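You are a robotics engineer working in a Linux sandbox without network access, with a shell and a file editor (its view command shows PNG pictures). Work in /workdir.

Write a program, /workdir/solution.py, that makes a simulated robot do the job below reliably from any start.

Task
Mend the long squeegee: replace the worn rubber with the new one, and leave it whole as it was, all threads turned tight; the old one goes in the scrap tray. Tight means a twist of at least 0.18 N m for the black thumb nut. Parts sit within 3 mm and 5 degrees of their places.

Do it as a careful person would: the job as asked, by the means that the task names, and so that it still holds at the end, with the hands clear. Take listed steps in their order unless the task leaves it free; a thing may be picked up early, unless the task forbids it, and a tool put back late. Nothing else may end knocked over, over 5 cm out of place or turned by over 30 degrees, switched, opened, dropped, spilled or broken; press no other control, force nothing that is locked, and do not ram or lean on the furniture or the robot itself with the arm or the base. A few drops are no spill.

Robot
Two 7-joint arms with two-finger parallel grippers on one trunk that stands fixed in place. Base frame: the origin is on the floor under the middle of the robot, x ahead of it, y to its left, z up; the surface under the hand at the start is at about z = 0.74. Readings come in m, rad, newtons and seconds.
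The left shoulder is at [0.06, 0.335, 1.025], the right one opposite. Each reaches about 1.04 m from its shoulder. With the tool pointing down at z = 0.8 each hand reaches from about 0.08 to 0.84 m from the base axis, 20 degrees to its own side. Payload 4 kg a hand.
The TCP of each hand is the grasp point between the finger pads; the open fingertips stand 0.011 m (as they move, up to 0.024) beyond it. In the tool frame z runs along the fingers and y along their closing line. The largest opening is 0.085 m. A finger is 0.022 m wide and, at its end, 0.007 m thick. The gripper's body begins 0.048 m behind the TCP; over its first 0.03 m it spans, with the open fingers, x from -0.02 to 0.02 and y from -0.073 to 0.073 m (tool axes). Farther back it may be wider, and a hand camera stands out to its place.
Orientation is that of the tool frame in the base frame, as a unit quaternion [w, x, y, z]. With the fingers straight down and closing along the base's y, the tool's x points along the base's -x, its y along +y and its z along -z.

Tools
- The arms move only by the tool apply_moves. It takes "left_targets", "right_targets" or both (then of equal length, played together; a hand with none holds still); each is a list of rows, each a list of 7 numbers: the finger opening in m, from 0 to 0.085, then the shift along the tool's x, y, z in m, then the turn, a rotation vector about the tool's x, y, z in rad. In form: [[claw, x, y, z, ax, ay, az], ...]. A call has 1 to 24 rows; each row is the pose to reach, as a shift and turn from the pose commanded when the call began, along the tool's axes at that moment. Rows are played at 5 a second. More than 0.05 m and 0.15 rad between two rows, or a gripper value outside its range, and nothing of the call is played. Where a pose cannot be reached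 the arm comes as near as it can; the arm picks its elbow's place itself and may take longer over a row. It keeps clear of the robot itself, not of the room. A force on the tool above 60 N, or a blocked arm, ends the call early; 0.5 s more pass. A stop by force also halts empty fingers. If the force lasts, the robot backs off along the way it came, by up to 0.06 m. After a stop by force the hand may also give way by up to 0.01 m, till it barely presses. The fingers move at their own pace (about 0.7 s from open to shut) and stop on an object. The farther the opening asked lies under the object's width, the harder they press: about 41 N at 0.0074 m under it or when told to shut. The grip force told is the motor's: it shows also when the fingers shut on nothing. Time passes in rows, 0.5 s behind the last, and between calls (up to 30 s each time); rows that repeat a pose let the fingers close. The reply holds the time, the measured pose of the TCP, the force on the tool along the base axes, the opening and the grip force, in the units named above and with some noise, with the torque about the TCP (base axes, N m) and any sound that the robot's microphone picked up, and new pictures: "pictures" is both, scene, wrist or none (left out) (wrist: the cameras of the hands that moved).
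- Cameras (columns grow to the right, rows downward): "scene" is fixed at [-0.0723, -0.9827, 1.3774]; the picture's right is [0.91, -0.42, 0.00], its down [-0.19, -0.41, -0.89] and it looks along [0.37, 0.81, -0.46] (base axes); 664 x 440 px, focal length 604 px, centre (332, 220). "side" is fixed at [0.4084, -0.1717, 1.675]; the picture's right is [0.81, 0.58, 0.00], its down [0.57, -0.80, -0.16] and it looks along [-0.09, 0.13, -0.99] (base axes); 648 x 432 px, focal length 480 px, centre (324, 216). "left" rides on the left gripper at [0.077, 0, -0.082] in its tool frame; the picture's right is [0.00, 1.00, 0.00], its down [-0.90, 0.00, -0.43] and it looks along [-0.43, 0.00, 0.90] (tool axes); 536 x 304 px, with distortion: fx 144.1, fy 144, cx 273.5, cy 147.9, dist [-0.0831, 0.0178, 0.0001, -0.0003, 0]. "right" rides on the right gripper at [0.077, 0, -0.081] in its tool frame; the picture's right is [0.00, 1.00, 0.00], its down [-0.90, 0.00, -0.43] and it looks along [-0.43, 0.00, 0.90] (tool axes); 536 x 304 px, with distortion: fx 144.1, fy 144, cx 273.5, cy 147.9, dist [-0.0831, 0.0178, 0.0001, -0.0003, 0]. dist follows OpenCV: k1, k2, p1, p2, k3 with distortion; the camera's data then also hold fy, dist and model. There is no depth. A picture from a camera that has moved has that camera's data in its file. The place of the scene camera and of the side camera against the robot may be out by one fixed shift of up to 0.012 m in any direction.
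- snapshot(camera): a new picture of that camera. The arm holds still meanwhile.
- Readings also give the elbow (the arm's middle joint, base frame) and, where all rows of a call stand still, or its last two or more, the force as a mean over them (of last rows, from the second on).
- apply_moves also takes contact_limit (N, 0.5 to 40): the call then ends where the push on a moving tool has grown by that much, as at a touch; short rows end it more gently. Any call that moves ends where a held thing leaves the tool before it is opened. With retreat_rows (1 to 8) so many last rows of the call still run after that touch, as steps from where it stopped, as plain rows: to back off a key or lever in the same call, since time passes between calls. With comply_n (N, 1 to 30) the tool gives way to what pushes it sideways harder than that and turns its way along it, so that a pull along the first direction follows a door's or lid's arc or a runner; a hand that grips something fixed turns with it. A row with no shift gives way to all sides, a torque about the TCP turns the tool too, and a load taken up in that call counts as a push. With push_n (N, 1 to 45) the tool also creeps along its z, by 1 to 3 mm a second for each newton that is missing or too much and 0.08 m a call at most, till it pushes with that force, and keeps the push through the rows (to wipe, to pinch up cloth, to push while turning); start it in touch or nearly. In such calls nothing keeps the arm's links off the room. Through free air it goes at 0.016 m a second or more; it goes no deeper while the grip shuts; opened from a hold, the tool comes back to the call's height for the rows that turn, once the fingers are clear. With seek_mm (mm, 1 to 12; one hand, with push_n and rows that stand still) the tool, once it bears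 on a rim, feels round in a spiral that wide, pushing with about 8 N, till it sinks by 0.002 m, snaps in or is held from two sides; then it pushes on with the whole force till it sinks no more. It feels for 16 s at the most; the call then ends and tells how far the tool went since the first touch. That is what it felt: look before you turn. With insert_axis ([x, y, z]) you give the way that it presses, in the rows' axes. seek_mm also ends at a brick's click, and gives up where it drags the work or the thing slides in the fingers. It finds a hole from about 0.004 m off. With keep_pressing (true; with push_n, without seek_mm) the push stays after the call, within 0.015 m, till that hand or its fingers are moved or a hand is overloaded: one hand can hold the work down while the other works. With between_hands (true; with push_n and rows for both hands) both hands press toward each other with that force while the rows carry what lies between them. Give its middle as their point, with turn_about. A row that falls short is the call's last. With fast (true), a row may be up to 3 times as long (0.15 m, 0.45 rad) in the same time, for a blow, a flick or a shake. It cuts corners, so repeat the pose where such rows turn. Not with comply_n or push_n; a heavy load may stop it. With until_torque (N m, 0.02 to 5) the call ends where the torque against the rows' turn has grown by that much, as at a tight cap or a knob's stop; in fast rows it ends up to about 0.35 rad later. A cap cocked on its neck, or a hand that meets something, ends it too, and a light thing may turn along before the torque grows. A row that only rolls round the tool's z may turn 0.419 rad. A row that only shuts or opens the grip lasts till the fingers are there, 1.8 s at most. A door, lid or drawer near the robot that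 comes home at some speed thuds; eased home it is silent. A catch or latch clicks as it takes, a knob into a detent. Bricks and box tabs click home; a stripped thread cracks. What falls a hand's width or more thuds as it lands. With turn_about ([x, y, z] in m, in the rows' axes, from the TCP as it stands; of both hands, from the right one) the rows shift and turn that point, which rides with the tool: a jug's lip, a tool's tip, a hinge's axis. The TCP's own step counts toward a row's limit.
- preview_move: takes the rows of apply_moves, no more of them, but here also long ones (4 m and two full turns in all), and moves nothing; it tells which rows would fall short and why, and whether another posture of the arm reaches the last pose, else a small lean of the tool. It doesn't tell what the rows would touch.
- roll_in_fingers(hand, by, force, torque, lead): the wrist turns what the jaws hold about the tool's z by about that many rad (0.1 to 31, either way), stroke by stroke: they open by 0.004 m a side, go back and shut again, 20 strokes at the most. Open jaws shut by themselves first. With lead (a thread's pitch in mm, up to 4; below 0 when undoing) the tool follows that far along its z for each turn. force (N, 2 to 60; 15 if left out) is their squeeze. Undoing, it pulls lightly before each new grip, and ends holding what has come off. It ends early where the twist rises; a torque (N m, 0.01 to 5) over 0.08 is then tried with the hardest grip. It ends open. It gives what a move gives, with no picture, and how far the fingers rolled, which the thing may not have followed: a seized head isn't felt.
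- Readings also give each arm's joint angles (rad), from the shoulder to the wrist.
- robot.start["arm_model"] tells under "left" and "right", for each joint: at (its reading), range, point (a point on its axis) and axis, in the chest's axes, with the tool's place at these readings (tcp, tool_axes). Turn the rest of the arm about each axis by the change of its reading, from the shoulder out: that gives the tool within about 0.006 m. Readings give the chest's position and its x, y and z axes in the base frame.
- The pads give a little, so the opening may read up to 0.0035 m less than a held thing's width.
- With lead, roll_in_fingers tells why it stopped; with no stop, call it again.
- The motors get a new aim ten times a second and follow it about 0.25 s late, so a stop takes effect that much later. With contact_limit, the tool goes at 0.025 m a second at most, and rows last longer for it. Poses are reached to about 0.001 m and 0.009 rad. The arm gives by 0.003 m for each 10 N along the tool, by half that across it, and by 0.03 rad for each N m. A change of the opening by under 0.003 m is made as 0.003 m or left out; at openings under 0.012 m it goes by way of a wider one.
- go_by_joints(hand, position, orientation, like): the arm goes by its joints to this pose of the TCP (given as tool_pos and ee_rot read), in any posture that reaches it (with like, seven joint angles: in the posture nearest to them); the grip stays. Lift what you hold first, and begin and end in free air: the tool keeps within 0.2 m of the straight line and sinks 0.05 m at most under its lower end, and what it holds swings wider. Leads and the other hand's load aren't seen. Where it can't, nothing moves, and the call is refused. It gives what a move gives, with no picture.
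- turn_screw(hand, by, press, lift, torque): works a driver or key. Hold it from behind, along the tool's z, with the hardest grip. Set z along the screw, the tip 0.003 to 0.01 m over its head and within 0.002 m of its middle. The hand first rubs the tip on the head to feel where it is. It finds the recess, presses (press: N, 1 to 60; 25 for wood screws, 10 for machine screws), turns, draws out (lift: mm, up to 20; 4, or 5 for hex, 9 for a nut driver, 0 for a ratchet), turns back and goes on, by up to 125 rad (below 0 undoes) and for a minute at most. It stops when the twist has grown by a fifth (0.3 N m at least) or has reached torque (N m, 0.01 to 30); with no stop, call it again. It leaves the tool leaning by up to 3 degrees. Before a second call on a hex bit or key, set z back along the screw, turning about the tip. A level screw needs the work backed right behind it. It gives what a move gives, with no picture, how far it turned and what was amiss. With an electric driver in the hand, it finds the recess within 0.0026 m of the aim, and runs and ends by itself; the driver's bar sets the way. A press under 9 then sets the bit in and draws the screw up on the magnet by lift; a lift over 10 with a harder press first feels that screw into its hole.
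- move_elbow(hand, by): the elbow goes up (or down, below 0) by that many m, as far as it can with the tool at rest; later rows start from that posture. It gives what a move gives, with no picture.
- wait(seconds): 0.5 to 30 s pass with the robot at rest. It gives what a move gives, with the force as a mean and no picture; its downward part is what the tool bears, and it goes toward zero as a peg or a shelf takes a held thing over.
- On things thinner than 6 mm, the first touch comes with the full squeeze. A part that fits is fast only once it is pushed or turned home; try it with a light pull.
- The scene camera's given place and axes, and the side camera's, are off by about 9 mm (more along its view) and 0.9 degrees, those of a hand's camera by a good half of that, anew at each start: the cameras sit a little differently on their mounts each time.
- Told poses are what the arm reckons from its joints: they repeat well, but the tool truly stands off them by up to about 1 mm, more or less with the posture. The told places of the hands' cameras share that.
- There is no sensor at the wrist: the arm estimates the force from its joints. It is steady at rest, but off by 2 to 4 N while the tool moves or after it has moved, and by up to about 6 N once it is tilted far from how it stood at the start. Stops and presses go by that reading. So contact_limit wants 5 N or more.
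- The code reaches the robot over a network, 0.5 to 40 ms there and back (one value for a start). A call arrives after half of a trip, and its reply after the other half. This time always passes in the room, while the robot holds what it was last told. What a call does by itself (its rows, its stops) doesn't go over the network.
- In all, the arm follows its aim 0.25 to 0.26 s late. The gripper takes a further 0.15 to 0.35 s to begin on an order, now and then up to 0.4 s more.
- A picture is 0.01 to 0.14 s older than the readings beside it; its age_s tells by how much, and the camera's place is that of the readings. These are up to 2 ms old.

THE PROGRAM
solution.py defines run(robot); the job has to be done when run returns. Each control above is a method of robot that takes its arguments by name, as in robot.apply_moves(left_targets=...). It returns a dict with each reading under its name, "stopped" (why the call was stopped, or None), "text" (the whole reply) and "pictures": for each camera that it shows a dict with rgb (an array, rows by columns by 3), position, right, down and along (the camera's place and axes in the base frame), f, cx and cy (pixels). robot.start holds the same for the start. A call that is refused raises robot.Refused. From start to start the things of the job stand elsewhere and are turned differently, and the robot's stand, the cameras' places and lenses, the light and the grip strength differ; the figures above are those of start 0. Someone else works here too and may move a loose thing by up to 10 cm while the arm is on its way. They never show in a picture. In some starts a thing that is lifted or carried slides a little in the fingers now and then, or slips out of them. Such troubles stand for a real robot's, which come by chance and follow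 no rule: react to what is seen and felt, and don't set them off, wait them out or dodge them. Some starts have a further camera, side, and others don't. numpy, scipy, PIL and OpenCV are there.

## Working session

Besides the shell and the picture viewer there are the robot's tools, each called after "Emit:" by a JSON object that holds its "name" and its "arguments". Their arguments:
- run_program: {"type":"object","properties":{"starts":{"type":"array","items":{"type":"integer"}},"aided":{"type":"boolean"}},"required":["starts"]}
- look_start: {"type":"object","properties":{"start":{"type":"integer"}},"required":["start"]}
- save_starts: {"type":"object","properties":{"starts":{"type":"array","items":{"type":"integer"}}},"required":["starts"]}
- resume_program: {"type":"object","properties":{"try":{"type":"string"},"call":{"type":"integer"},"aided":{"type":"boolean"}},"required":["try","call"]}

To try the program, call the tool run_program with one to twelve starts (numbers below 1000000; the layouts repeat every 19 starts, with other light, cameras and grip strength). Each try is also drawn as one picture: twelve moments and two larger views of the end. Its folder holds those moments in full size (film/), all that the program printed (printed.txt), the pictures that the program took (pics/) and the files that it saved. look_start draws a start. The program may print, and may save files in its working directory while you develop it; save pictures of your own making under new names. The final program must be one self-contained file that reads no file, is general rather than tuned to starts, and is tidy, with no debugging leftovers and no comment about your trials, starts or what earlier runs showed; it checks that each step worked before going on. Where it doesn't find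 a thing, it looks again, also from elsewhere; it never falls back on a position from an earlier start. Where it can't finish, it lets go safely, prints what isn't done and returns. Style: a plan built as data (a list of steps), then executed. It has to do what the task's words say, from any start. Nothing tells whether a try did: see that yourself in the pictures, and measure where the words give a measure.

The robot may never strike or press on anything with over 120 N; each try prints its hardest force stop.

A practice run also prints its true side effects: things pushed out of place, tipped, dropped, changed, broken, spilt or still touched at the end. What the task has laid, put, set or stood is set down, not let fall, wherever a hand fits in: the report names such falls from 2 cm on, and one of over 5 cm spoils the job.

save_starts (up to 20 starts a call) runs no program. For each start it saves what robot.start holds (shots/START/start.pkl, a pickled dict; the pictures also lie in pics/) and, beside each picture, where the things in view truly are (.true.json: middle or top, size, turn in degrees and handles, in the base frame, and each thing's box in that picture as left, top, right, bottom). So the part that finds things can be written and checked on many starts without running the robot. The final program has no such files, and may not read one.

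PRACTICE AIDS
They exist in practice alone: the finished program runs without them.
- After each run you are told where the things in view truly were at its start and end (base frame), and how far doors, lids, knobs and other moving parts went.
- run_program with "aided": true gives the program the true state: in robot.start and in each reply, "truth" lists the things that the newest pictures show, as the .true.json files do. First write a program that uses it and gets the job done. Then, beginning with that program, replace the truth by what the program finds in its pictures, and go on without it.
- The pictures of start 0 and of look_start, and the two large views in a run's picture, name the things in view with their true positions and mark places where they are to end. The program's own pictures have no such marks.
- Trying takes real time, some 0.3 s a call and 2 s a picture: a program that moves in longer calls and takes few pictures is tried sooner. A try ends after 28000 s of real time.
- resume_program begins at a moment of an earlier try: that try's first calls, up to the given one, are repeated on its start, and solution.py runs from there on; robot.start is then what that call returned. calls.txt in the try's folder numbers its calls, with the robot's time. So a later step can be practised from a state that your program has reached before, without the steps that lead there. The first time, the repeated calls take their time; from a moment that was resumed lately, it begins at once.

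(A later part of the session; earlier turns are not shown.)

View /workdir/v/a.png

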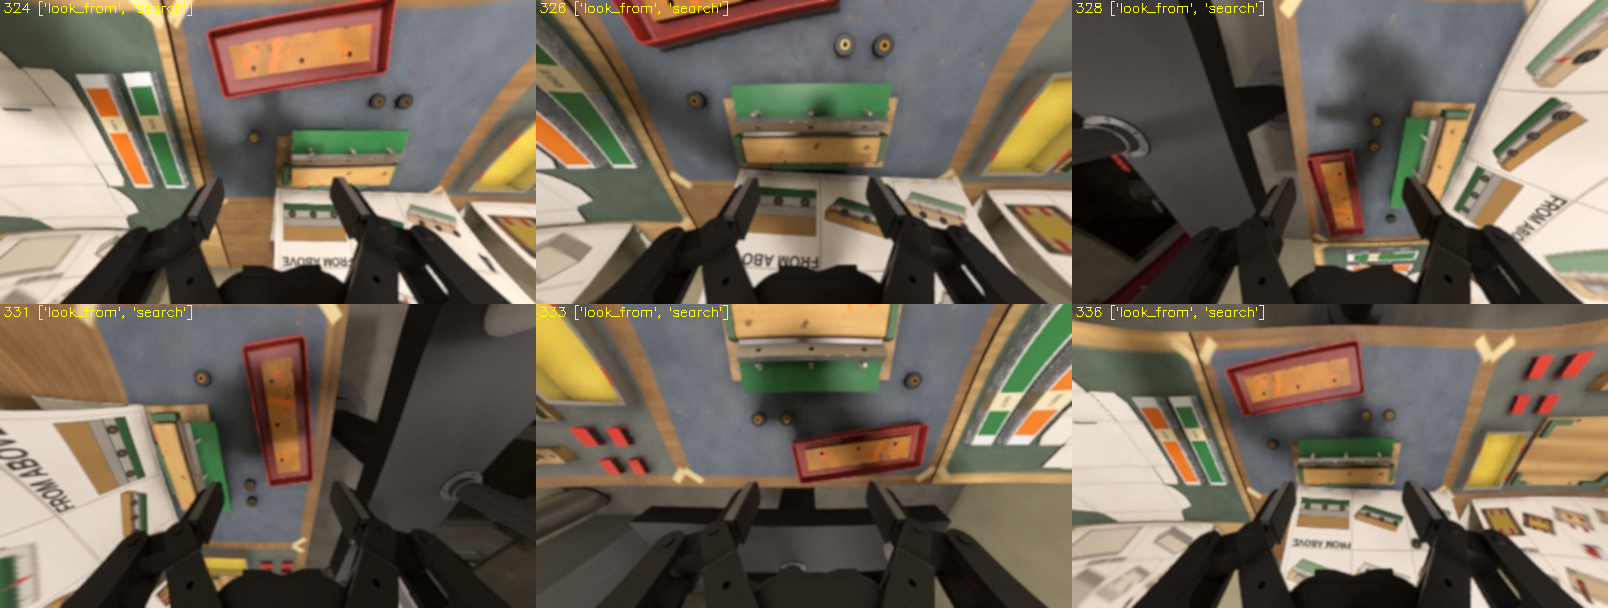

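```bash
cd /workdir && wc -l src/*.py && cat src/10_head.py && cat build.sh mkexp.py summ.sh
```

```text
  158 src/10_head.py
  488 src/20_vision.py
  126 src/30_hand.py
  761 src/40_job.py
   47 src/90_debug.py
   21 src/91_early.py
   13 src/92_exp.py
   48 src/93_drop.py
 1662 total
"""Mend the long squeegee: nuts and clamp bar off, worn rubber to the scrap tray, new rubber on,
bar and nuts back, nuts tight.  The right hand does the work and sees with its own camera."""
import itertools
import math
from dataclasses import dataclass

import cv2
import numpy as np
from scipy.optimize import least_squares
from scipy.spatial.transform import Rotation

# ---------------------------------------------------------------- the parts (m)
TABLE_Z = 0.74
PLATE_Z = TABLE_Z + 0.022           # the squeegee's plate, which carries the studs
HANDLE_Z = TABLE_Z + 0.033
STUD_Z = TABLE_Z + 0.048            # tips of the studs
STUDS = (-0.07, 0.0, 0.07)          # along the squeegee
PLATE_FRONT = -0.012                # across it, from the studs toward the handle
PLATE_BACK = 0.032
GROOVE_MIDDLE = 0.023               # between the rubber and the handle
HANDLE_MIDDLE = 0.058
HALF_LENGTH = 0.1
HOLE_RADIUS = 0.0034
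NUT_HEIGHT = 0.015
NUT_WIDTH = 0.026
NUT_FLATS = math.radians(45)        # from one to the next
RING_RADIUS = 0.0055                # the nut's brass insert, on its top
COLLAR_RADIUS = 0.009               # and on its underside
LEAD = 0.001                        # of the thread, a turn
TRAY_LENGTH = 0.245
TRAY_WIDTH = 0.09
TRAY_FLOOR = TABLE_Z + 0.004
TRAY_RIM = TABLE_Z + 0.025


@dataclass(frozen=True)
class Part:
    """A flat part that goes over the studs.  Its frame lies in its middle hole on the top face,
    with y along the squeegee and x toward the handle."""
    name: str
    colour: str
    front: float
    back: float
    thickness: float
    seat_z: float                   # of its underside on the squeegee
    half_length: float = HALF_LENGTH

    @property
    def width(self):
        return self.back - self.front

    @property
    def middle(self):
        return (self.back + self.front) / 2

    @property
    def underside(self):
        return [[x, way * self.half_length, -self.thickness] for x in (self.front, self.back) for way in (-1, 1)]

    def box(self, pose, margin):
        return Box(pose, (self.front - margin, -self.half_length - margin, -self.thickness),
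                   (self.back + margin, self.half_length + margin, 0.0))


WORN = Part("worn rubber", "orange", -0.034, 0.012, 0.009, PLATE_Z)
NEW = Part("new rubber", "green", -0.034, 0.012, 0.009, PLATE_Z)
BAR = Part("clamp bar", "grey", -0.011, 0.011, 0.008, PLATE_Z + NEW.thickness)
BAR_Z = BAR.seat_z + BAR.thickness
NUT = Part("nut", "black", -NUT_WIDTH / 2, NUT_WIDTH / 2, NUT_HEIGHT, BAR_Z, NUT_WIDTH / 2)
NUT_Z = BAR_Z + NUT_HEIGHT          # top of a nut that is screwed home

DOWN = np.diag([-1.0, 1.0, -1.0])   # tool axes with the fingers down, at heading 0
UP = np.array([0.0, 0.0, 1.0])


class Trouble(Exception):
    """A step did not work out."""


class Lost(Trouble):
    """A part is no longer in the hand, or where it was laid."""


# ---------------------------------------------------------------- geometry
def spin(angle):
    return Rotation.from_rotvec([0.0, 0.0, angle]).as_matrix()


def wrap(angle, period=2 * math.pi):
    return (angle + period / 2) % period - period / 2


def at_height(point, z):
    return np.array([point[0], point[1], z])


def flat_distance(a, b):
    return math.hypot(a[0] - b[0], a[1] - b[1])


class Pose:
    def __init__(self, place, axes):
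        self.place = np.asarray(place, float)
        self.axes = np.asarray(axes, float)

    def __call__(self, points):
        return np.asarray(points, float) @ self.axes.T + self.place

    def __matmul__(self, other):
        return Pose(self(other.place), self.axes @ other.axes)

    def inverse(self):
        return Pose(-self.place @ self.axes, self.axes.T)

    def nudged(self, step):
        """Shifted by step[:3] and turned by step[3:], both in its own axes."""
        return self @ Pose(step[:3], Rotation.from_rotvec(step[3:]).as_matrix())

    def step_to(self, other):
        """The step that nudges this pose onto the other."""
        local = self.inverse() @ other
        return np.concatenate([local.place, Rotation.from_matrix(local.axes).as_rotvec()])

    def raised(self, height):
        return Pose(self.place + height * UP, self.axes)

    def at_height(self, z):
        return Pose(at_height(self.place, z), self.axes)

    def turned(self, angle):
        return Pose(self.place, self.axes @ spin(angle))

    @property
    def yaw(self):
        return math.atan2(-self.axes[0, 1], self.axes[1, 1])

    @property
    def tilt(self):
        return math.acos(min(1.0, abs(self.axes[2, 2])))


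class Box:
    """A box between two corners in a pose's axes."""

    def __init__(self, pose, corner, opposite):
        self.pose, self.low, self.high = pose, np.minimum(corner, opposite), np.maximum(corner, opposite)

    def crossed(self, eye, points):
        """Which of the lines from the eye to the points go through it."""
        to_box = self.pose.inverse()
        start = to_box(eye)
        rays = to_box(points) - start
        rays = np.where(np.abs(rays) < 1e-9, 1e-9, rays)
        a, b = (self.low - start) / rays, (self.high - start) / rays
        enters, leaves = np.minimum(a, b).max(-1), np.maximum(a, b).min(-1)
        return (enters < leaves) & (enters < 1) & (leaves > 0)


#!/bin/sh
cd /workdir
if [ "$1" = final ]; then cat src/10_head.py src/20_vision.py src/30_hand.py src/40_job.py > solution.py
else cat src/10_head.py src/20_vision.py src/30_hand.py src/40_job.py src/90_debug.py $1 > solution.py; fi
python3 -c "import ast;ast.parse(open('solution.py').read())" && python3 -m pyflakes solution.py 2>/dev/null; wc -l solution.py
from lg import *
import sys
run,body=sys.argv[1],sys.argv[2]
L=load(run); mount,frame=cal(L)
open('src/92_exp.py','w').write(f'''

def _exp(robot):
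    job = Job(robot); hand = job.hand
    hand.opening = 0.0
    hand.mount = np.array({mount.tolist()})
    job.frame = Pose({frame.place.tolist()}, spin({frame.yaw}))
'''+''.join('    '+l.strip()+'\n' for l in body.split(';'))+'''    job.stand_clear()
_real_run = _exp
''')
#!/bin/sh
for d in runs/$1_start*; do echo "== $d $(grep -a -o 'tight with [0-9.]*' $d/printed.txt | cut -d' ' -f3 | tr '\n' ' ')"; grep -a -v -E '^\.\.\.|Done:|^\[.[A-Z ]|Not done|tight with' $d/printed.txt | sed 's/apply_moves//; s/the right tool went since the first touch/seek/' | cut -c1-170 | head -${2:-10}; done
```

```bash
cd /workdir && cat src/30_hand.py
```

```text
# ---------------------------------------------------------------- moving
FULL_OPENING = 0.085
FINGER_WIDTH = 0.022
FINGER_REACH = 0.0227                   # of the tips beyond the TCP, when nearly shut
HEADING_MIDDLE = math.radians(-120)     # of the range of headings that the wrist can turn through
HEADING_LOW = math.radians(-275)
HEADING_HIGH = math.radians(40)
STROKE = HEADING_HIGH - HEADING_LOW
ALONG = math.radians(-90)               # the heading that grips a strip across
WORK_POSTURE = [0.0, 0.5, -0.85, 1.55, 0.4, 1.35, 2.3]


def in_reach(heading):
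    return HEADING_MIDDLE + wrap(heading - HEADING_MIDDLE)


def pointing_down(place, heading):
    return Pose(place, spin(heading) @ DOWN)


def grip_height(underside, width):
    """The TCP's height at which the fingertips stay just clear of what a part rests on."""
    return underside + 0.0015 + np.interp(width, (0.022, 0.044, FULL_OPENING), (FINGER_REACH, 0.021, 0.011))


class Hand:
    """One arm.  aim is the pose last commanded, from which the robot counts its rows."""

    def __init__(self, robot, side):
        self.robot, self.side, self.reply = robot, side, robot.start
        self.opening = min(self.width, FULL_OPENING)
        self.aim = self.tool
        self.mount = np.zeros(6)

    def reading(self, name):
        return self.reply[f"{self.side}_{name}"]

    @property
    def tool(self):
        turn = Rotation.from_quat(np.roll(self.reading("ee_rot"), -1))
        return Pose(self.reading("tool_pos"), turn.as_matrix())

    @property
    def width(self):
        return self.reading("width")

    @property
    def z(self):
        return self.reading("tool_pos")[2]

    @property
    def twist(self):
        return self.reading("ft_torque")[2]

    @property
    def heading(self):
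        return in_reach(self.aim.yaw)

    def play(self, rows, **options):
        """Play rows; True if nothing stopped them."""
        rows = [[float(value) for value in row] for row in rows]
        self.reply = self.robot.apply_moves(**{f"{self.side}_targets": rows}, **options)
        self.opening = rows[-1][0]
        wanted = self.aim.nudged(rows[-1][1:])
        miss = wanted.step_to(self.tool)
        astray = np.linalg.norm(miss[:3]) > 0.004 or np.linalg.norm(miss[3:]) > 0.04
        stopped = bool(self.reply["stopped"])
        self.aim = self.tool if stopped or astray or "push_n" in options else wanted.nudged(0.3 * miss)
        return not stopped

    def go(self, goal, step=0.04, rest=0, **options):
        """Go straight to a pose, turning the way that the wrist allows; True if nothing stopped it."""
        def numbers(pose):
            heading = in_reach(pose.yaw)
            lean = Rotation.from_matrix(spin(-heading) @ pose.axes @ DOWN).as_rotvec()
            return np.array([*pose.place, *lean, heading])

        start, end = numbers(self.aim), numbers(goal)
        count = math.ceil(max(np.linalg.norm((end - start)[:3]) / step,
                              np.linalg.norm((end - start)[3:]) / 0.125, 1))
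        way = [Pose(v[:3], spin(v[6]) @ Rotation.from_rotvec(v[3:6]).as_matrix() @ DOWN)
               for v in np.linspace(start, end, count + 1)[1:]] + [goal] * rest
        for first in range(0, len(way), 22):
            rows = [[self.opening, *self.aim.step_to(pose)] for pose in way[first:first + 22]]
            if not self.play(rows, **options):
                return False
        if np.linalg.norm(self.tool.place - goal.place) > 0.008:
            raise Trouble(f"the {self.side} hand fell short of {np.round(goal.place, 3)}")
        return True

    def go_to_height(self, z, **options):
        return self.go(self.aim.at_height(z), **options)

    def settle_at(self, goal):
        """Go to a pose and correct what is missed; True if nothing stopped it."""
        for _ in range(6):
            if not self.go(goal, rest=1):
                return False
            miss = goal.step_to(self.tool)
            if math.hypot(miss[0], miss[1]) < 0.0004 and abs(miss[5]) < 0.003:
                break
        return True

    def feel_down(self, goal, step=0.0015, limit=7):
        """Go slowly down to a pose; True if something was touched on the way."""
        return not self.go(goal, step=step, contact_limit=limit)

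    def set_fingers(self, opening):
        self.play([[opening, 0, 0, 0, 0, 0, 0]])

    def roll(self, angle, rise=0.0, rate=0.41, **options):
        """Turn about the fingers, anticlockwise from above; True if nothing stopped it."""
        parts = np.linspace(0, 1, min(math.ceil(abs(angle) / rate), 24) + 1)[1:]
        return self.play([[self.opening, 0, 0, -rise * k, 0, 0, -angle * k] for k in parts], **options)

    def look(self):
        self.play([[self.opening, 0, 0, 0, 0, 0, 0]], pictures="wrist")
        return View(self.reply["pictures"][self.side], self.tool, self.width, self.mount)

    def take_posture(self, goal, joints):
        turn = np.roll(Rotation.from_matrix(goal.axes).as_quat(), 1)
        self.reply = self.robot.go_by_joints(hand=self.side, position=goal.place.tolist(),
                                             orientation=turn.tolist(), like=joints)
        self.aim = self.tool
```

```bash
cd /workdir && sed -n 1,400p src/40_job.py
```

```text
# ---------------------------------------------------------------- the job
LEFT_REST = (0.36, 0.52, 1.0)
RIGHT_REST = (0.38, -0.2, 1.1)
RIGHT_SHOULDER = (0.06, -0.335)
REACH = 0.71                        # from there, with the fingers down
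FIRST_LOOKOUTS = ((0.45, 0.0, 1.03), (0.42, -0.15, 1.05), (0.42, 0.15, 1.05), (0.32, 0.0, 1.08))
# Lookouts in the squeegee's frame: x, y, z and heading in degrees.
LOOKOUTS = ((-0.06, 0.0, 0.97, 0), (-0.03, 0.13, 0.91, 0), (-0.03, -0.13, 0.91, 0), (0.04, 0.0, 0.88, 0),
            (-0.13, 0.08, 0.92, -90), (-0.13, -0.08, 0.92, -270), (-0.1, 0.0, 0.92, -180))
CALIBRATION_LOOKOUTS = ((0.02, -0.08, 0.85, 0), (0.02, 0.08, 0.85, 0), (0.03, 0.0, 0.83, 0),
                        (0.0, -0.03, 0.825, -90), (-0.03, 0.0, 0.83, -180), (0.0, 0.03, 0.825, -270),
                        (0.0, 0.0, 0.9, -270))
TRAVEL_Z = 0.83                     # of the empty hand
HOVER_Z = 0.815
NUT_OPENING = 0.037
NUT_GRIP_Z = grip_height(BAR_Z, NUT_WIDTH) + 0.0005
THREAD_START_Z = STUD_Z - 0.003     # where a nut's underside rests before it is turned
THREAD = THREAD_START_Z - BAR_Z     # how far it goes down from there
TIGHT = 0.3                         # N m, with room above the 0.18 asked
TIGHTENING_STEP = math.radians(7)
TRIES = 5
# What to try in turn when something is in the fingers' way.  For a strip: how far along it, and
# the room beside it; for a nut: the heading in degrees, and how shallow the grip may be.
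STRIP_GRIPS = ((0.0, 0.014), (0.0, 0.006), (0.04, 0.007), (-0.04, 0.007), (0.08, 0.008), (-0.08, 0.008))
NUT_GRIPS = ((0, 0.003), (-90, 0.003), (0, 0.009), (-45, 0.009), (-135, 0.009), (-90, 0.009))
SHOVE = 0.05                        # how far the bar is pushed along if it has fallen into the groove
TURNING_PLACE = (HANDLE_MIDDLE, -0.07, HANDLE_Z)    # where a nut that has tumbled is turned over
TIPPING_LEANS = np.radians([60, -30])               # of the hand, taking it there and setting it down
BESIDE_RUBBER = NEW.front - FINGER_WIDTH / 2 - 0.003    # the nearest that the fingers pass its edge


class Job:
    def __init__(self, robot):
        self.left, self.hand = Hand(robot, "left"), Hand(robot, "right")
        self.frame = None           # the squeegee's, on the floor under its middle stud
        self.tray = None
        self.strips = {}            # where each free strip was last seen, laid or lost
        self.loose_nuts = []        # the tops of the nuts laid aside
        self.screwed_on = {0, 1, 2}
        self.part = None            # what the hand holds,
        self.held = None            # the pose of its top in the tool
        self.held_width = None
        self.way_back = None        # and the tool's pose at which it could be set down

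    # ------------------------------------------------------------ the hand, empty or not
    def check_grip(self):
        if self.held is not None and abs(self.hand.width - self.held_width) > 0.004:
            if self.part is not NUT:
                self.strips[self.part] = self.hand.tool @ self.held
            self.held = None
            raise Lost(f"the {self.part.name} slipped out of the fingers")

    def check_stop(self, free):
        """After a move that should have met nothing."""
        if not free:
            reason = self.hand.reply["stopped"]
            self.hand.set_fingers(self.hand.opening)
            self.check_grip()
            raise Trouble(f"the arm was stopped: {reason}")
        self.check_grip()

    def move(self, goal, **options):
        self.check_stop(self.hand.go(goal, **options))

    def rise(self, z, **options):
        if self.hand.z < z - 0.001:
            self.check_stop(self.hand.go_to_height(z, **options))

    def clear_height(self):
        """The TCP's height at which the hand, and what it holds, passes over the squeegee."""
        if self.held is None:
            return TRAVEL_Z
        aim = self.hand.aim
        hang = aim.place[2] - (aim @ self.held)(self.part.underside)[:, 2].min()
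        return (NUT_Z if self.screwed_on or self.part is NUT else STUD_Z) + 0.004 + hang

    def travel(self, goal):
        """Up, across and down."""
        level = self.clear_height()
        self.rise(level)
        self.move(goal.at_height(max(level, goal.place[2])))
        if goal.place[2] < level:
            self.move(goal)

    def open_up(self, opening):
        """Bring the empty hand up, and open it."""
        if self.hand.opening == 0:
            self.hand.set_fingers(min(self.hand.width + 0.011, FULL_OPENING))
        self.rise(TRAVEL_Z)
        self.hand.set_fingers(opening)

    def look(self):
        view = self.hand.look()
        self.check_grip()
        return view

    def past_load(self, view):
        """The view, told what the held part hides."""
        if self.held is not None:
            view.blocks.append(self.part.box(view.tool @ self.held, 0.002))
        return view

    def look_from(self, x, y, z, heading):
        self.travel(pointing_down(self.frame([x, y, z]), self.frame.yaw + math.radians(heading)))
        return self.past_load(self.look())

    def search(self, name, *ways):
        """Look for a thing from one lookout after another, by one way of spotting it after another."""
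        if self.held is None:
            self.open_up(FULL_OPENING)
        for spot, lookout in itertools.product(ways, LOOKOUTS):
            found = spot(self.look_from(*lookout))
            if found is not None:
                return found
        raise Trouble(f"the {name} is nowhere to be seen")

    def hover(self, grip, opening):
        """Bring the open hand to where it can go straight in to a grip."""
        self.open_up(opening)
        self.travel(grip.nudged([0, 0, min(-0.03, (HOVER_Z - grip.place[2]) / grip.axes[2, 2]), 0, 0, 0]))

    def grasp(self, grip, widths, shallow=0.003):
        """Go in round a part and shut; True if one of those widths is in the fingers.
        If they meet something they may stay so much more shallow."""
        hand, opening = self.hand, self.hand.opening

        def short_by(distance):
            return grip.nudged([0, 0, -distance, 0, 0, 0])

        start = short_by(-grip.step_to(hand.tool)[2])
        self.check_stop(hand.settle_at(start))
        for _ in range(2):
            if not hand.feel_down(grip, step=0.004, limit=9):
                break
        left = hand.tool.step_to(grip)[2]
        if left < shallow:
            hand.settle_at(short_by(max(0.0, left - 0.001)))
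            hand.set_fingers(0.0)
            if any(abs(hand.width - width + 0.001) < 0.0035 for width in widths):
                return True
            hand.set_fingers(opening)
        self.move(start)
        return False

    def hold(self, part, top, width, way_back=None):
        self.part, self.held = part, self.hand.tool.inverse() @ top
        self.held_width, self.way_back = width, way_back

    def release(self):
        self.held = None
        self.hand.set_fingers(self.held_width + 0.011)
        self.hand.go_to_height(self.hand.z + 0.02, step=0.01)

    def feel_down(self, goal, **options):
        touched = self.hand.feel_down(goal, **options)
        if touched:
            self.hand.set_fingers(self.hand.opening)
        self.check_grip()
        return touched

    def feel_round(self):
        """With the held part bearing on a stud's tip, feel for the place where its hole goes over."""
        self.hand.play([[0.0] * 7] * 2, push_n=8, seek_mm=4)
        self.check_grip()

    def set_down(self, goal):
        """Lower the held part till it bears, which should be at goal; True if so, and it is let go."""
        self.feel_down(goal.raised(0.008), step=0.004, limit=8)
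        for slack in (0.004, 0.004, 0.011):
            self.feel_down(goal.raised(-0.004))
            if self.hand.z < goal.place[2] + slack:
                self.release()
                return True
        self.rise(self.clear_height())
        return False

    def lower_load(self):
        """When giving up: bring a held part down, if possible where it was taken."""
        if self.held is not None:
            if self.way_back is not None:
                self.travel(self.way_back.raised(0.015))
            self.feel_down(self.hand.aim.at_height(grip_height(TABLE_Z, self.hand.width) - 0.003))

    def let_go(self):
        hand, self.held = self.hand, None
        hand.set_fingers(min(max(hand.width + 0.011, hand.opening), FULL_OPENING))
        hand.go(pointing_down(at_height(hand.tool.place, max(hand.z, 0.95)), hand.heading))

    # ------------------------------------------------------------ getting ready
    def ready_arms(self):
        for hand in (self.left, self.hand):
            hand.go(pointing_down([0.38, hand.tool.place[1], 1.1], 0.0))
        self.left.go(pointing_down(LEFT_REST, 0.0))
        self.hand.take_posture(pointing_down(RIGHT_REST, 0.0), WORK_POSTURE)
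        self.hand.set_fingers(FULL_OPENING)

    def find_squeegee(self):
        """Also finds how the hand's camera sits on its mount."""
        for lookout in FIRST_LOOKOUTS:
            self.move(pointing_down(lookout, 0.0))
            self.frame = spot_squeegee(self.look(), lookout, 0.3)
            if self.frame is None:
                continue
            views = [self.look_from(*lookout) for lookout in CALIBRATION_LOOKOUTS]
            fit = calibrate(views, self.frame)
            if fit is not None:
                self.hand.mount, self.frame = fit
                return
            self.rise(1.0)
        raise Trouble("the squeegee is nowhere to be seen")

    def find_tray(self):
        self.tray = self.search("scrap tray", lambda view: spot_tray(view, self.frame([-0.08, 0, 0]), 0.35))

    def spot_strip(self, view, strip, near, half, slants):
        """A strip that looks alike both ways round is taken to lie the way of its seat."""
        guesses = poses_through_holes(view, at_height(near, max(near[2], TABLE_Z + strip.thickness)), half, slants)
        return best_strip(view, strip, (guess for guess in guesses
                                        if strip.middle or math.cos(guess.yaw - self.frame.yaw) > 0))

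    def find_strip(self, strip):
        """Look for it lying level anywhere on the mat, then aslant where it last was."""
        anywhere = self.frame([-0.05, 0, TABLE_Z])
        near = at_height(self.strips[strip].place, HANDLE_Z) if strip in self.strips else anywhere
        self.strips[strip] = self.search(
            strip.name, lambda view: self.spot_strip(view, strip, anywhere, 0.33, SLANTS[:1]),
            lambda view: self.spot_strip(view, strip, near, 0.15, SLANTS))

    # ------------------------------------------------------------ the squeegee's place
    def seat(self, strip):
        return self.frame.raised(strip.seat_z + strip.thickness)

    def stud(self, k, z):
        return self.frame([0.0, STUDS[k], z])

    def lies_uppermost(self, strip):
        """Whether that strip (or, with None, the bare plate) is seen in its place; if so, the
        squeegee's frame is corrected by it."""
        across = -0.04 if strip is None else strip.middle
        for y, z, heading in ((0.0, 0.825, -90), (0.0, 0.825, -270), (0.02, 0.85, -90)):
            view = self.look_from(across, y, z, heading)
            if strip is None:
                pose, score = fit_outline(view, PLATE_OUTLINE, self.frame.raised(PLATE_Z), LEVEL)
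            else:
                pose, score = fit_outline(view, strip_outline(strip, False), self.seat(strip), LEVEL)
            if score > 0.75 and (strip is None or face_share(view, strip, pose) > 0.35):
                self.frame = Pose(at_height(pose.place, 0.0), spin(pose.yaw))
                return True
        return False

    def measure_squeegee(self, strip):
        if not self.lies_uppermost(strip):
            raise Trouble(f"the {strip.name if strip else 'bare plate'} is not to be seen in its place")

    # ------------------------------------------------------------ strips
    def grip_on(self, strip, pose, along=0.0):
        """The tool's pose for holding a strip across, so far along from its middle."""
        if pose.tilt < 0.05:
            pose = Pose(pose.place, spin(pose.yaw))
        heading = ALONG if HEADING_LOW <= in_reach(pose.yaw + ALONG) <= HEADING_HIGH else -ALONG
        return pose @ pointing_down([strip.middle, along, grip_height(-strip.thickness, strip.width)], heading)

    def lift_off(self, strip):
        """Take a strip off the studs."""
        for _ in range(TRIES):
            self.hand.set_fingers(strip.width + 0.013)
            self.measure_squeegee(strip)
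            if self.grasp(self.grip_on(strip, self.seat(strip)), [strip.width]):
                self.hold(strip, self.seat(strip), self.hand.width)
                self.rise(self.clear_height(), step=0.003)
                return
        raise Trouble(f"the {strip.name} could not be gripped")

    def shove_bar(self, y):
        """Push the bar, whose middle is at y, along the groove till its end stands out."""
        start, end = (pointing_down(self.frame([GROOVE_MIDDLE, HALF_LENGTH + FINGER_WIDTH / 2 + middle,
                                                grip_height(PLATE_Z, 0.0)]), self.frame.yaw + ALONG)
                      for middle in (y + 0.008, -SHOVE))
        self.hover(start, 0.0)
        if not self.feel_down(start, step=0.004, limit=9):
            self.hand.go(end, step=0.005, contact_limit=20)
            self.strips[BAR].place -= (SHOVE + y) * self.frame.axes[:, 1]

    def pick_up(self, strip):
        """Take a strip from wherever it lies by now."""
        grips = itertools.cycle(STRIP_GRIPS)
        along, room = next(grips)
        for _ in range(4 * TRIES):
            known = self.strips[strip]
            self.hover(self.grip_on(strip, known), strip.width + room)
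            view = self.look()
            pose = (best_strip(view, strip, [known]) or self.spot_strip(view, strip, known.place, 0.18, SLANTS)
                    or best_strip(view, strip, poses_on_studs(self.seat(strip)), holes=False))
            if pose is None:
                self.find_strip(strip)
                pose = self.strips[strip]
                self.hover(self.grip_on(strip, pose), strip.width + room)
            self.strips[strip], shift = pose, known.step_to(pose)
            if np.linalg.norm(shift[:3]) > 0.008 or np.linalg.norm(shift[3:]) > 0.2:
                continue
            x, y, z = self.frame.inverse()(pose.place)
            sunk = strip is BAR and abs(x - GROOVE_MIDDLE) < 0.012 and abs(y) < HALF_LENGTH and z < HANDLE_Z + 0.005
            if sunk and y > 0.01 - SHOVE:
                self.shove_bar(y)
            elif self.grasp(self.grip_on(strip, pose, -0.085 if sunk else along), [strip.width], 0.005):
                self.hold(strip, pose, self.hand.width, self.hand.aim)
                self.rise(self.clear_height(), step=0.005)
                if not sunk:
                    return
                self.lay_on_handle(strip)
            else:
                along, room = next(grips)
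        raise Trouble(f"the {strip.name} could not be picked up")

    def measure_held(self, strip):
        """See how the strip lies in the fingers."""
        view = self.look()
        best, best_score = None, 0.6
        for pitch, slide in itertools.product(PITCHES, (0, 6, -6, 12, -12, 18, -18, 24, -24)):
            guess = (view.tool @ self.held).nudged([0, slide / 1000, 0, pitch, 0, 0])
            pose, score = fit_strip(view, strip, guess, HELD, width=view.opening)
            if score > best_score:
                best, best_score = pose, score
            if best_score > 0.75:
                break
        if best is not None:
            self.held = view.tool.inverse() @ best
        return self.past_load(view)

    def bring_over(self, place):
        """Carry the held part to above the pose that it is to take; gives the tool's pose for that."""
        goal = place @ self.held.inverse()
        self.move(goal.at_height(self.clear_height()))
        return goal

    def carry_strip(self, strip, take, deliver):
        """Take a strip and deliver it, picking it up again wherever it is lost."""
        for _ in range(TRIES):
            try:
                take(strip)
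                deliver(strip)
                return
            except Lost as lost:
                print(f"Trying again: {lost}.")
                take = self.pick_up
        raise Trouble(f"the {strip.name} was lost again and again")

    def lay_on_handle(self, strip):
        self.measure_held(strip)
        place = self.frame @ Pose([HANDLE_MIDDLE, 0, HANDLE_Z + strip.thickness], np.eye(3))
        if not self.set_down(self.bring_over(place)):
            raise Trouble("something lies on the handle")
        self.strips[strip] = place

    def lay_in_tray(self, strip):
        on_floor = Pose([-strip.middle, 0, TRAY_FLOOR + strip.thickness - TRAY_RIM], np.eye(3))
        for _ in range(TRIES):
            place = min((self.tray.turned(turn) @ on_floor for turn in (0, math.pi)),
                        key=lambda place: abs(wrap((place @ self.held.inverse()).yaw - ALONG)))
            self.bring_over(place)
            if tray_agreement(self.measure_held(strip), self.tray)[0] > 0.7 and self.set_down(self.bring_over(place)):
                self.strips[strip] = place
                return
            self.find_tray()
            self.travel(pointing_down(self.frame([-0.1, 0, self.clear_height()]), ALONG))
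        raise Trouble("no way into the scrap tray was found")

    def lay_on_studs(self, strip):
        hand, seat = self.hand, self.seat(strip)
        clear = STUD_Z + 0.003 - strip.seat_z
        self.bring_over(seat)
        for _ in range(TRIES):
            self.measure_held(strip)
            goal = seat @ self.held.inverse()
            self.check_stop(hand.settle_at(goal.raised(clear)))
            if self.feel_down(goal.raised(clear - 0.01), step=0.001, limit=8):
                print(f"   the {strip.name} missed the studs at {hand.z - goal.place[2]:.4f}")  # DEBUG
                self.feel_round()
            for limit in (8, 12, 16) if hand.z < goal.place[2] + clear - 0.007 else ():
                self.feel_down(hand.aim.at_height(goal.place[2] - 0.002), limit=limit)
                if hand.z < goal.place[2] + 0.002:
                    self.release()
                    self.strips[strip] = seat
                    if not self.lies_uppermost(strip):
                        raise Lost(f"the {strip.name} is not in its seat")
                    return
            self.rise(goal.place[2] + clear + 0.001, step=0.003)
        raise Trouble(f"the {strip.name} would not go over the studs")

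    def lies_in_tray(self, strip):
        self.find_tray()
        self.find_strip(strip)
        corners = self.tray.inverse()(self.strips[strip](strip.underside))
        return np.all(np.abs(corners[:, :2]) < [TRAY_WIDTH / 2, TRAY_LENGTH / 2]) and corners[:, 2].max() < -0.006

    def take_off_bar(self):
        self.carry_strip(BAR, self.lift_off, self.lay_on_handle)
```

```bash
cd /workdir && sed -n 400,770p src/40_job.py
```

```text
    def scrap_worn_rubber(self):
        try:
            self.carry_strip(WORN, self.lift_off, self.lay_in_tray)
        except Trouble:
            if self.held is not None or not self.lies_in_tray(WORN):
                raise

    def fit_new_rubber(self):
        self.measure_squeegee(None)
        self.carry_strip(NEW, self.pick_up, self.lay_on_studs)

    def put_back_bar(self):
        self.carry_strip(BAR, self.pick_up, self.lay_on_studs)

    # ------------------------------------------------------------ nuts off
    def grip_nut_on_stud(self, k, gap):
        """Shut on the nut that stands so far above the bar on stud k; gives the place of its top."""
        for heading in (HEADING_LOW, ALONG, 2 * ALONG) * 2:
            self.open_up(NUT_OPENING)
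            self.travel(pointing_down(self.stud(k, 0.825 + gap), heading))
            top = nut_near(self.look(), self.stud(k, NUT_Z + gap), 0.008)
            if top is not None:
                self.move(pointing_down(at_height(top, 0.825 + gap), HEADING_LOW))
                if self.grasp(pointing_down(at_height(top, NUT_GRIP_Z + gap), HEADING_LOW), [NUT_WIDTH]):
                    return top
        raise Trouble("no nut could be gripped on that stud")

    def regrip(self, place, heading):
        """Open, go back round the nut and shut on it again."""
        hand = self.hand
        if abs(heading - hand.heading) > 0.01:
            hand.set_fingers(NUT_OPENING)
            hand.roll(heading - hand.heading)
        self.check_stop(hand.go(pointing_down(place, heading), rest=1))
        hand.set_fingers(0.0)
        if abs(hand.width - NUT_WIDTH) > 0.004:
            raise Lost("the nut is not between the fingers")

    def unscrew(self, k, gap=0.0):
        """The first stroke is cut short so that the thread ends in the middle of the last one:
        the fingers are not to open while the nut is loose."""
        self.screwed_on.discard(k)
        top = self.grip_nut_on_stud(k, gap)
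        turn = NUT_FLATS * round(2 * math.pi * (max(0.0, THREAD - gap) / LEAD + 0.5) / NUT_FLATS)
        needed = math.ceil(turn / STROKE - 0.01)
        for stroke in range(needed + 2 * TRIES):
            if stroke:
                self.regrip(at_height(top, NUT_GRIP_Z + min(gap, THREAD)), HEADING_LOW)
            angle = STROKE if stroke else turn - (needed - 1) * STROKE
            rise = LEAD * angle / (2 * math.pi)
            self.hand.roll(angle, rise)
            gap += rise
            if stroke + 1 >= needed and self.nut_comes_off(k):
                return
        raise Trouble("the nut does not come off")

    def nut_comes_off(self, k):
        """Lift the nut a little and see whether the squeegee stays; if it does not, lower it again."""
        hand = self.hand
        before, low = hand.look(), hand.aim
        hand.go(low.raised(0.006), step=0.002)
        x, y = np.meshgrid(np.arange(-0.044, -0.02, 0.001), STUDS[k] + np.arange(-0.045, 0.045, 0.001))
        points = self.frame(np.stack([x, y, np.full_like(x, BAR.seat_z)], -1))
        if came_along(before, hand.look(), points):
            hand.go(low, step=0.002)
            return False
        top = at_height(hand.tool.place, hand.z - low.place[2] + THREAD_START_Z + NUT_HEIGHT)
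        self.hold(NUT, Pose(top, np.eye(3)), before.opening)
        return True

    def park_nut(self):
        """Set the held nut down on the nearest bare place."""
        hand = self.hand
        start, shunned = hand.tool.place, list(self.loose_nuts)
        self.rise(self.clear_height())
        self.move(pointing_down(hand.aim.place, self.frame.yaw))
        for lookout in (None,) + LOOKOUTS:
            view = self.past_load(self.look()) if lookout is None else self.look_from(*lookout)
            places = [place for place in spot_bare_places(view, self.frame, 0.036)
                      if all(flat_distance(place, other) > 0.046 for other in shunned)]
            if not places:
                continue
            top = at_height(min(places, key=lambda place: flat_distance(place, start)), TABLE_Z + NUT_HEIGHT)
            goal = pointing_down(top + self.held.place[2] * UP, self.frame.yaw)
            self.move(goal.at_height(self.clear_height()))
            if self.set_down(goal):
                self.loose_nuts.append(top)
                return
            shunned.append(top)
        raise Trouble("there is no room for the nut")

    def lay_nut_aside(self, take):
        """Take a nut, unless it is in the hand, and park it, picking it up again wherever it is lost."""
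        for _ in range(TRIES):
            try:
                if self.held is None:
                    take()
                self.park_nut()
                return
            except Lost as lost:
                print(f"Trying again: {lost}.")
                take = self.take_stray_nut
        raise Trouble("the nut was lost again and again")

    def take_off_nut(self, k):
        self.lay_nut_aside(lambda: self.unscrew(k))

    # ------------------------------------------------------------ a nut gone astray
    def may_work_at(self, point):
        x, y, _ = self.frame.inverse()(point)
        return -0.26 < x < 0.13 and abs(y) < 0.34 and point[0] > 0.2 and flat_distance(point, RIGHT_SHOULDER) < REACH

    def examine(self, point, known):
        x, y, _ = self.frame.inverse()(point)
        views = [self.look_from(min(x, 0.09), y, 0.85, heading) for heading in (-55, 35)]
        return make_out_nut(views, point, known)

    def find_stray_nut(self, near, shunned):
        """A nut other than those whose places are known, as make_out_nut gives it.  A black thing that
        shows no brass is taken for the nut on its side, and its middle for its top."""
        known = self.loose_nuts + [self.stud(k, NUT_Z) for k in self.screwed_on] + shunned
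        self.open_up(FULL_OPENING)
        found, views, examined = self.examine(near, known), [], []
        for lookout in LOOKOUTS:
            if found:
                return found
            views.append(self.look_from(*lookout))
            for spot in filter(self.may_work_at, unknown_spots(views[-1], spot_nuts, near, 0.33, 0.25, known + examined)):
                examined.append(spot)
                found = found or self.examine(spot, known)
        while not found:
            middle = agreed_black(views, near, known)
            if middle is None:
                raise Trouble("the nut is nowhere to be seen")
            if self.may_work_at(middle):
                found = self.examine(middle, known) or (middle, None)
            known.append(middle)
        return found

    def grip_loose_nut(self, top, heading, widths, shallow=0.003):
        grip = pointing_down(at_height(top, grip_height(top[2] - NUT_HEIGHT, min(widths))), self.frame.yaw + heading)
        self.hover(grip, NUT_OPENING + 0.003)
        if not self.grasp(grip, widths, shallow):
            return False
        self.hold(NUT, Pose(top, np.eye(3)), self.hand.width, self.hand.aim)
        return True

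    def pull_out(self, y):
        """Draw a nut out from under the rubber's edge."""
        grip, out = (pointing_down(self.frame([x, y, grip_height(TABLE_Z, NUT_HEIGHT)]), self.frame.yaw)
                     for x in (BESIDE_RUBBER, BESIDE_RUBBER - 0.022))
        self.hover(grip, NUT_OPENING + 0.006)
        if self.grasp(grip, np.linspace(NUT_HEIGHT, NUT_WIDTH + 0.002, 3)):
            self.move(out, step=0.005)
            self.hand.set_fingers(NUT_OPENING + 0.006)

    def tip_nut(self, place, heights):
        """Turn the nut on the handle a quarter over; heights is how tall it stands before and after.
        The hand leans one way to take it by the tips of the fingers, and the other way to set it down."""
        sines, cosines = np.sin(TIPPING_LEANS), np.cos(TIPPING_LEANS)
        room = np.array(heights) / 2 - np.abs(sines) * FINGER_WIDTH / 2 - 0.0006
        aside, deep = np.linalg.solve(np.column_stack([-sines, cosines]), room)
        first, last = (pointing_down(at_height(place, HANDLE_Z + height / 2), self.frame.yaw + ALONG)
                       .nudged([0, 0, 0, 0, lean, 0]).nudged([aside, 0, deep - FINGER_REACH, 0, 0, 0])
                       for height, lean in zip(heights, TIPPING_LEANS))
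        self.hover(first, NUT_OPENING + 0.003)
        if not self.grasp(first, [NUT_WIDTH]):
            return False
        self.hold(NUT, Pose(at_height(place, HANDLE_Z + NUT_HEIGHT), np.eye(3)), self.hand.width)
        self.move(first.raised(0.025), step=0.01)
        self.move(last.raised(0.025))
        if not self.set_down(last):
            raise Trouble("something lies on the handle")
        return True

    def turn_over(self, upside_down):
        """Set the held nut on the handle, and tip it till it lies the other way up, or off its side."""
        place = self.frame(TURNING_PLACE)
        heading = ALONG if self.hand.width > (NUT_WIDTH + NUT_HEIGHT) / 2 else 0.0
        goal = pointing_down(place + (NUT_HEIGHT + self.held.place[2]) * UP, self.frame.yaw + heading)
        self.travel(goal.at_height(self.clear_height()))
        if not self.set_down(goal):
            raise Trouble("something lies on the handle")
        if not upside_down or self.tip_nut(place, (NUT_HEIGHT, NUT_WIDTH)):
            self.tip_nut(place, (NUT_WIDTH, NUT_HEIGHT))

    def take_stray_nut(self):
        """Find it and take it, the right way up."""
        near, shunned, failures = self.hand.tool.place, [], 0
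        for _ in range(4 * TRIES):
            near, brass = self.find_stray_nut(near, shunned)
            print("   stray", np.round(self.frame.inverse()(near) * 1e3, 1), brass)  # DEBUG
            for k in range(3):
                if brass and flat_distance(near, self.stud(k, 0)) < 0.003:
                    self.unscrew(k, max(0.0, near[2] - NUT_Z))
                    return
            x, y, z = self.frame.inverse()(near)
            heading, shallow = NUT_GRIPS[failures % len(NUT_GRIPS)]
            widths = [NUT_WIDTH] if brass else [NUT_WIDTH, NUT_HEIGHT]
            if BESIDE_RUBBER - 0.003 < x < PLATE_FRONT and abs(y) < HALF_LENGTH + 0.01 and z < BAR.seat_z:
                self.pull_out(y)
            elif not self.grip_loose_nut(near, math.radians(heading), widths, shallow):
                failures += 1
                if failures % len(NUT_GRIPS) == 0:
                    shunned.append(near)
            elif brass == RING_RADIUS:
                return
            else:
                self.turn_over(brass == COLLAR_RADIUS)
                near = self.hand.tool.place
        raise Trouble("the nut could not be picked up")

    # ------------------------------------------------------------ nuts on
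    def take_parked_nut(self):
        hand, known = self.hand, self.loose_nuts.pop()
        grip = pointing_down(at_height(known, grip_height(TABLE_Z, NUT_WIDTH)), HEADING_HIGH)
        self.open_up(NUT_OPENING + 0.003)
        self.travel(grip.raised(0.03))
        top = nut_near(self.look(), known, 0.02)
        if top is None or not self.grasp(Pose(at_height(top, grip.place[2]), grip.axes), [NUT_WIDTH]):
            raise Lost("the nut is not where it was laid")
        gripped = nut_near(hand.look(), at_height(hand.tool.place, top[2]), 0.005)
        self.hold(NUT, Pose(top if gripped is None else gripped, np.eye(3)), hand.width, hand.aim)

    def check_nut_in_fingers(self):
        view = self.look()
        top = nut_near(view, view.tool(self.held.place), 0.004)
        if top is None or flat_distance(top, view.tool(self.held.place)) > 0.001:
            print("   nut in hand", None if top is None else np.round((view.tool.inverse()(top) - self.held.place) * 1e3, 1))  # DEBUG
            raise Trouble("the nut has slid in the fingers")

    def set_nut_on_stud(self, k):
        """Lower the held nut over the stud's tip, down to where the thread starts."""
        hand = self.hand
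        seated = self.stud(k, THREAD_START_Z + NUT_HEIGHT)
        goal = pointing_down(seated - spin(HEADING_HIGH) @ DOWN @ self.held.place, HEADING_HIGH)
        self.rise(self.clear_height(), step=0.01)
        self.move(goal.at_height(self.clear_height()))
        for _ in range(3):
            self.check_nut_in_fingers()
            self.check_stop(hand.settle_at(goal.raised(0.006)))
            self.feel_down(goal.raised(-0.002), step=0.001, limit=6)
            if hand.z > goal.place[2] + 0.0016:
                self.feel_round()
            if abs(hand.z - goal.place[2]) < 0.0016:
                self.check_nut_in_fingers()
                return
            print(f"   nut rests {hand.z - goal.place[2]:.4f}")  # DEBUG
            self.rise(goal.place[2] + 0.009, step=0.003)
        raise Trouble("the nut would not go over its stud")

    def screw_down(self, k):
        """Turn the nut that the hand has set on its stud down to the bar, and tight."""
        hand = self.hand
        axis, self.held = hand.tool(self.held.place), None
        sink = LEAD * STROKE / (2 * math.pi)
        for stroke in range(int((THREAD - 0.0005) / sink)):
            gap = THREAD - stroke * sink
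            if stroke == 2:
                hand.set_fingers(NUT_OPENING)
                seen = nut_near(hand.look(), at_height(axis, NUT_Z + gap), 0.005)
                axis = axis if seen is None else seen
            if stroke:
                self.regrip(at_height(axis, NUT_GRIP_Z + gap), HEADING_HIGH)
            if stroke < 2:
                hand.roll(-STROKE, push_n=6)
            else:
                hand.roll(-STROKE, -sink)
        self.turn_tight(at_height(axis, NUT_GRIP_Z + 0.0005))
        self.screwed_on.add(k)

    def turn_tight(self, place):
        """Turn a nut on till it has twice borne the twist.  The twist is the torque right after a
        short step less the torque with the fingers open."""
        hand = self.hand
        strokes, proofs, twist = 0, 0, 0.0
        while strokes < 8:
            heading = hand.heading
            if heading - 2 * TIGHTENING_STEP < HEADING_LOW:
                heading += (HEADING_HIGH + 0.05 - heading) // NUT_FLATS * NUT_FLATS
                strokes += 1
            self.regrip(place, heading)
            if twist < TIGHT / 3:
                hand.roll(HEADING_LOW + TIGHTENING_STEP - heading, rate=0.22, until_torque=0.25)
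            hand.roll(-TIGHTENING_STEP)
            twist = hand.twist
            hand.set_fingers(NUT_OPENING)
            twist -= hand.twist
            proofs += twist >= TIGHT
            if proofs == 2:
                print(f"The nut is tight with {twist:.2f} N m.")
                self.rise(0.825, step=0.01)
                return
        raise Trouble("the nut does not get tight")

    def fasten(self, k):
        for _ in range(TRIES + 2):
            self.measure_squeegee(BAR)
            try:
                self.take_parked_nut()
                self.set_nut_on_stud(k)
                self.screw_down(k)
                return
            except Trouble as trouble:
                print(f"Trying again: {trouble}.")
                self.lay_nut_aside(self.take_stray_nut)
        raise Trouble("it went wrong again and again")

    # ------------------------------------------------------------ the end
    def check_squeegee(self):
        self.open_up(FULL_OPENING)
        for heading in (0, -90, -270):
            view = self.look_from(0.0, 0.0, 0.86, heading)
            if (all(nut_near(view, self.stud(k, NUT_Z), 0.004) is not None for k in range(3))
                    and share(view, self.seat(NEW), (-0.03, -0.02), NEW.colour) > 0.6):
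                return
        raise Trouble("its nuts and new rubber are not all to be seen in their places")

    def check_scrap(self):
        if not self.lies_in_tray(WORN):
            self.carry_strip(WORN, self.pick_up, self.lay_in_tray)

    def stand_clear(self):
        self.travel(pointing_down(RIGHT_REST, 0.0))


def make_plan():
    """The steps, as (what it does, method of Job, its arguments)."""
    plan = [("get the arms ready", Job.ready_arms, ()),
            ("find the squeegee", Job.find_squeegee, ()),
            ("find the new rubber", Job.find_strip, (NEW,)),
            ("find the scrap tray", Job.find_tray, ())]
    plan += [(f"unscrew nut {k + 1} and lay it aside", Job.take_off_nut, (k,)) for k in (0, 1, 2)]
    plan += [("take off the clamp bar", Job.take_off_bar, ()),
             ("put the worn rubber in the scrap tray", Job.scrap_worn_rubber, ()),
             ("fit the new rubber", Job.fit_new_rubber, ()),
             ("put back the clamp bar", Job.put_back_bar, ())]
    plan += [(f"screw nut {k + 1} on tight", Job.fasten, (k,)) for k in (2, 1, 0)]
    plan += [("look the squeegee over", Job.check_squeegee, ()),
             ("see that the worn rubber is in the scrap tray", Job.check_scrap, ()),
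             ("take the hand clear", Job.stand_clear, ())]
    return plan


def run(robot):
    def attempt(what, method, arguments):
        try:
            method(job, *arguments)
        except (Trouble, robot.Refused) as trouble:
            print(f"Could not {what}: {trouble}.")
            return False
        print("Done:", what)
        return True

    job, plan = Job(robot), make_plan()
    for index, step in enumerate(plan):
        if not attempt(*step):
            attempt("lower what the hand may hold", Job.lower_load, ())
            attempt("let go", Job.let_go, ())
            print("Not done:", "; ".join(what for what, _, _ in plan[index:]))
            return
```

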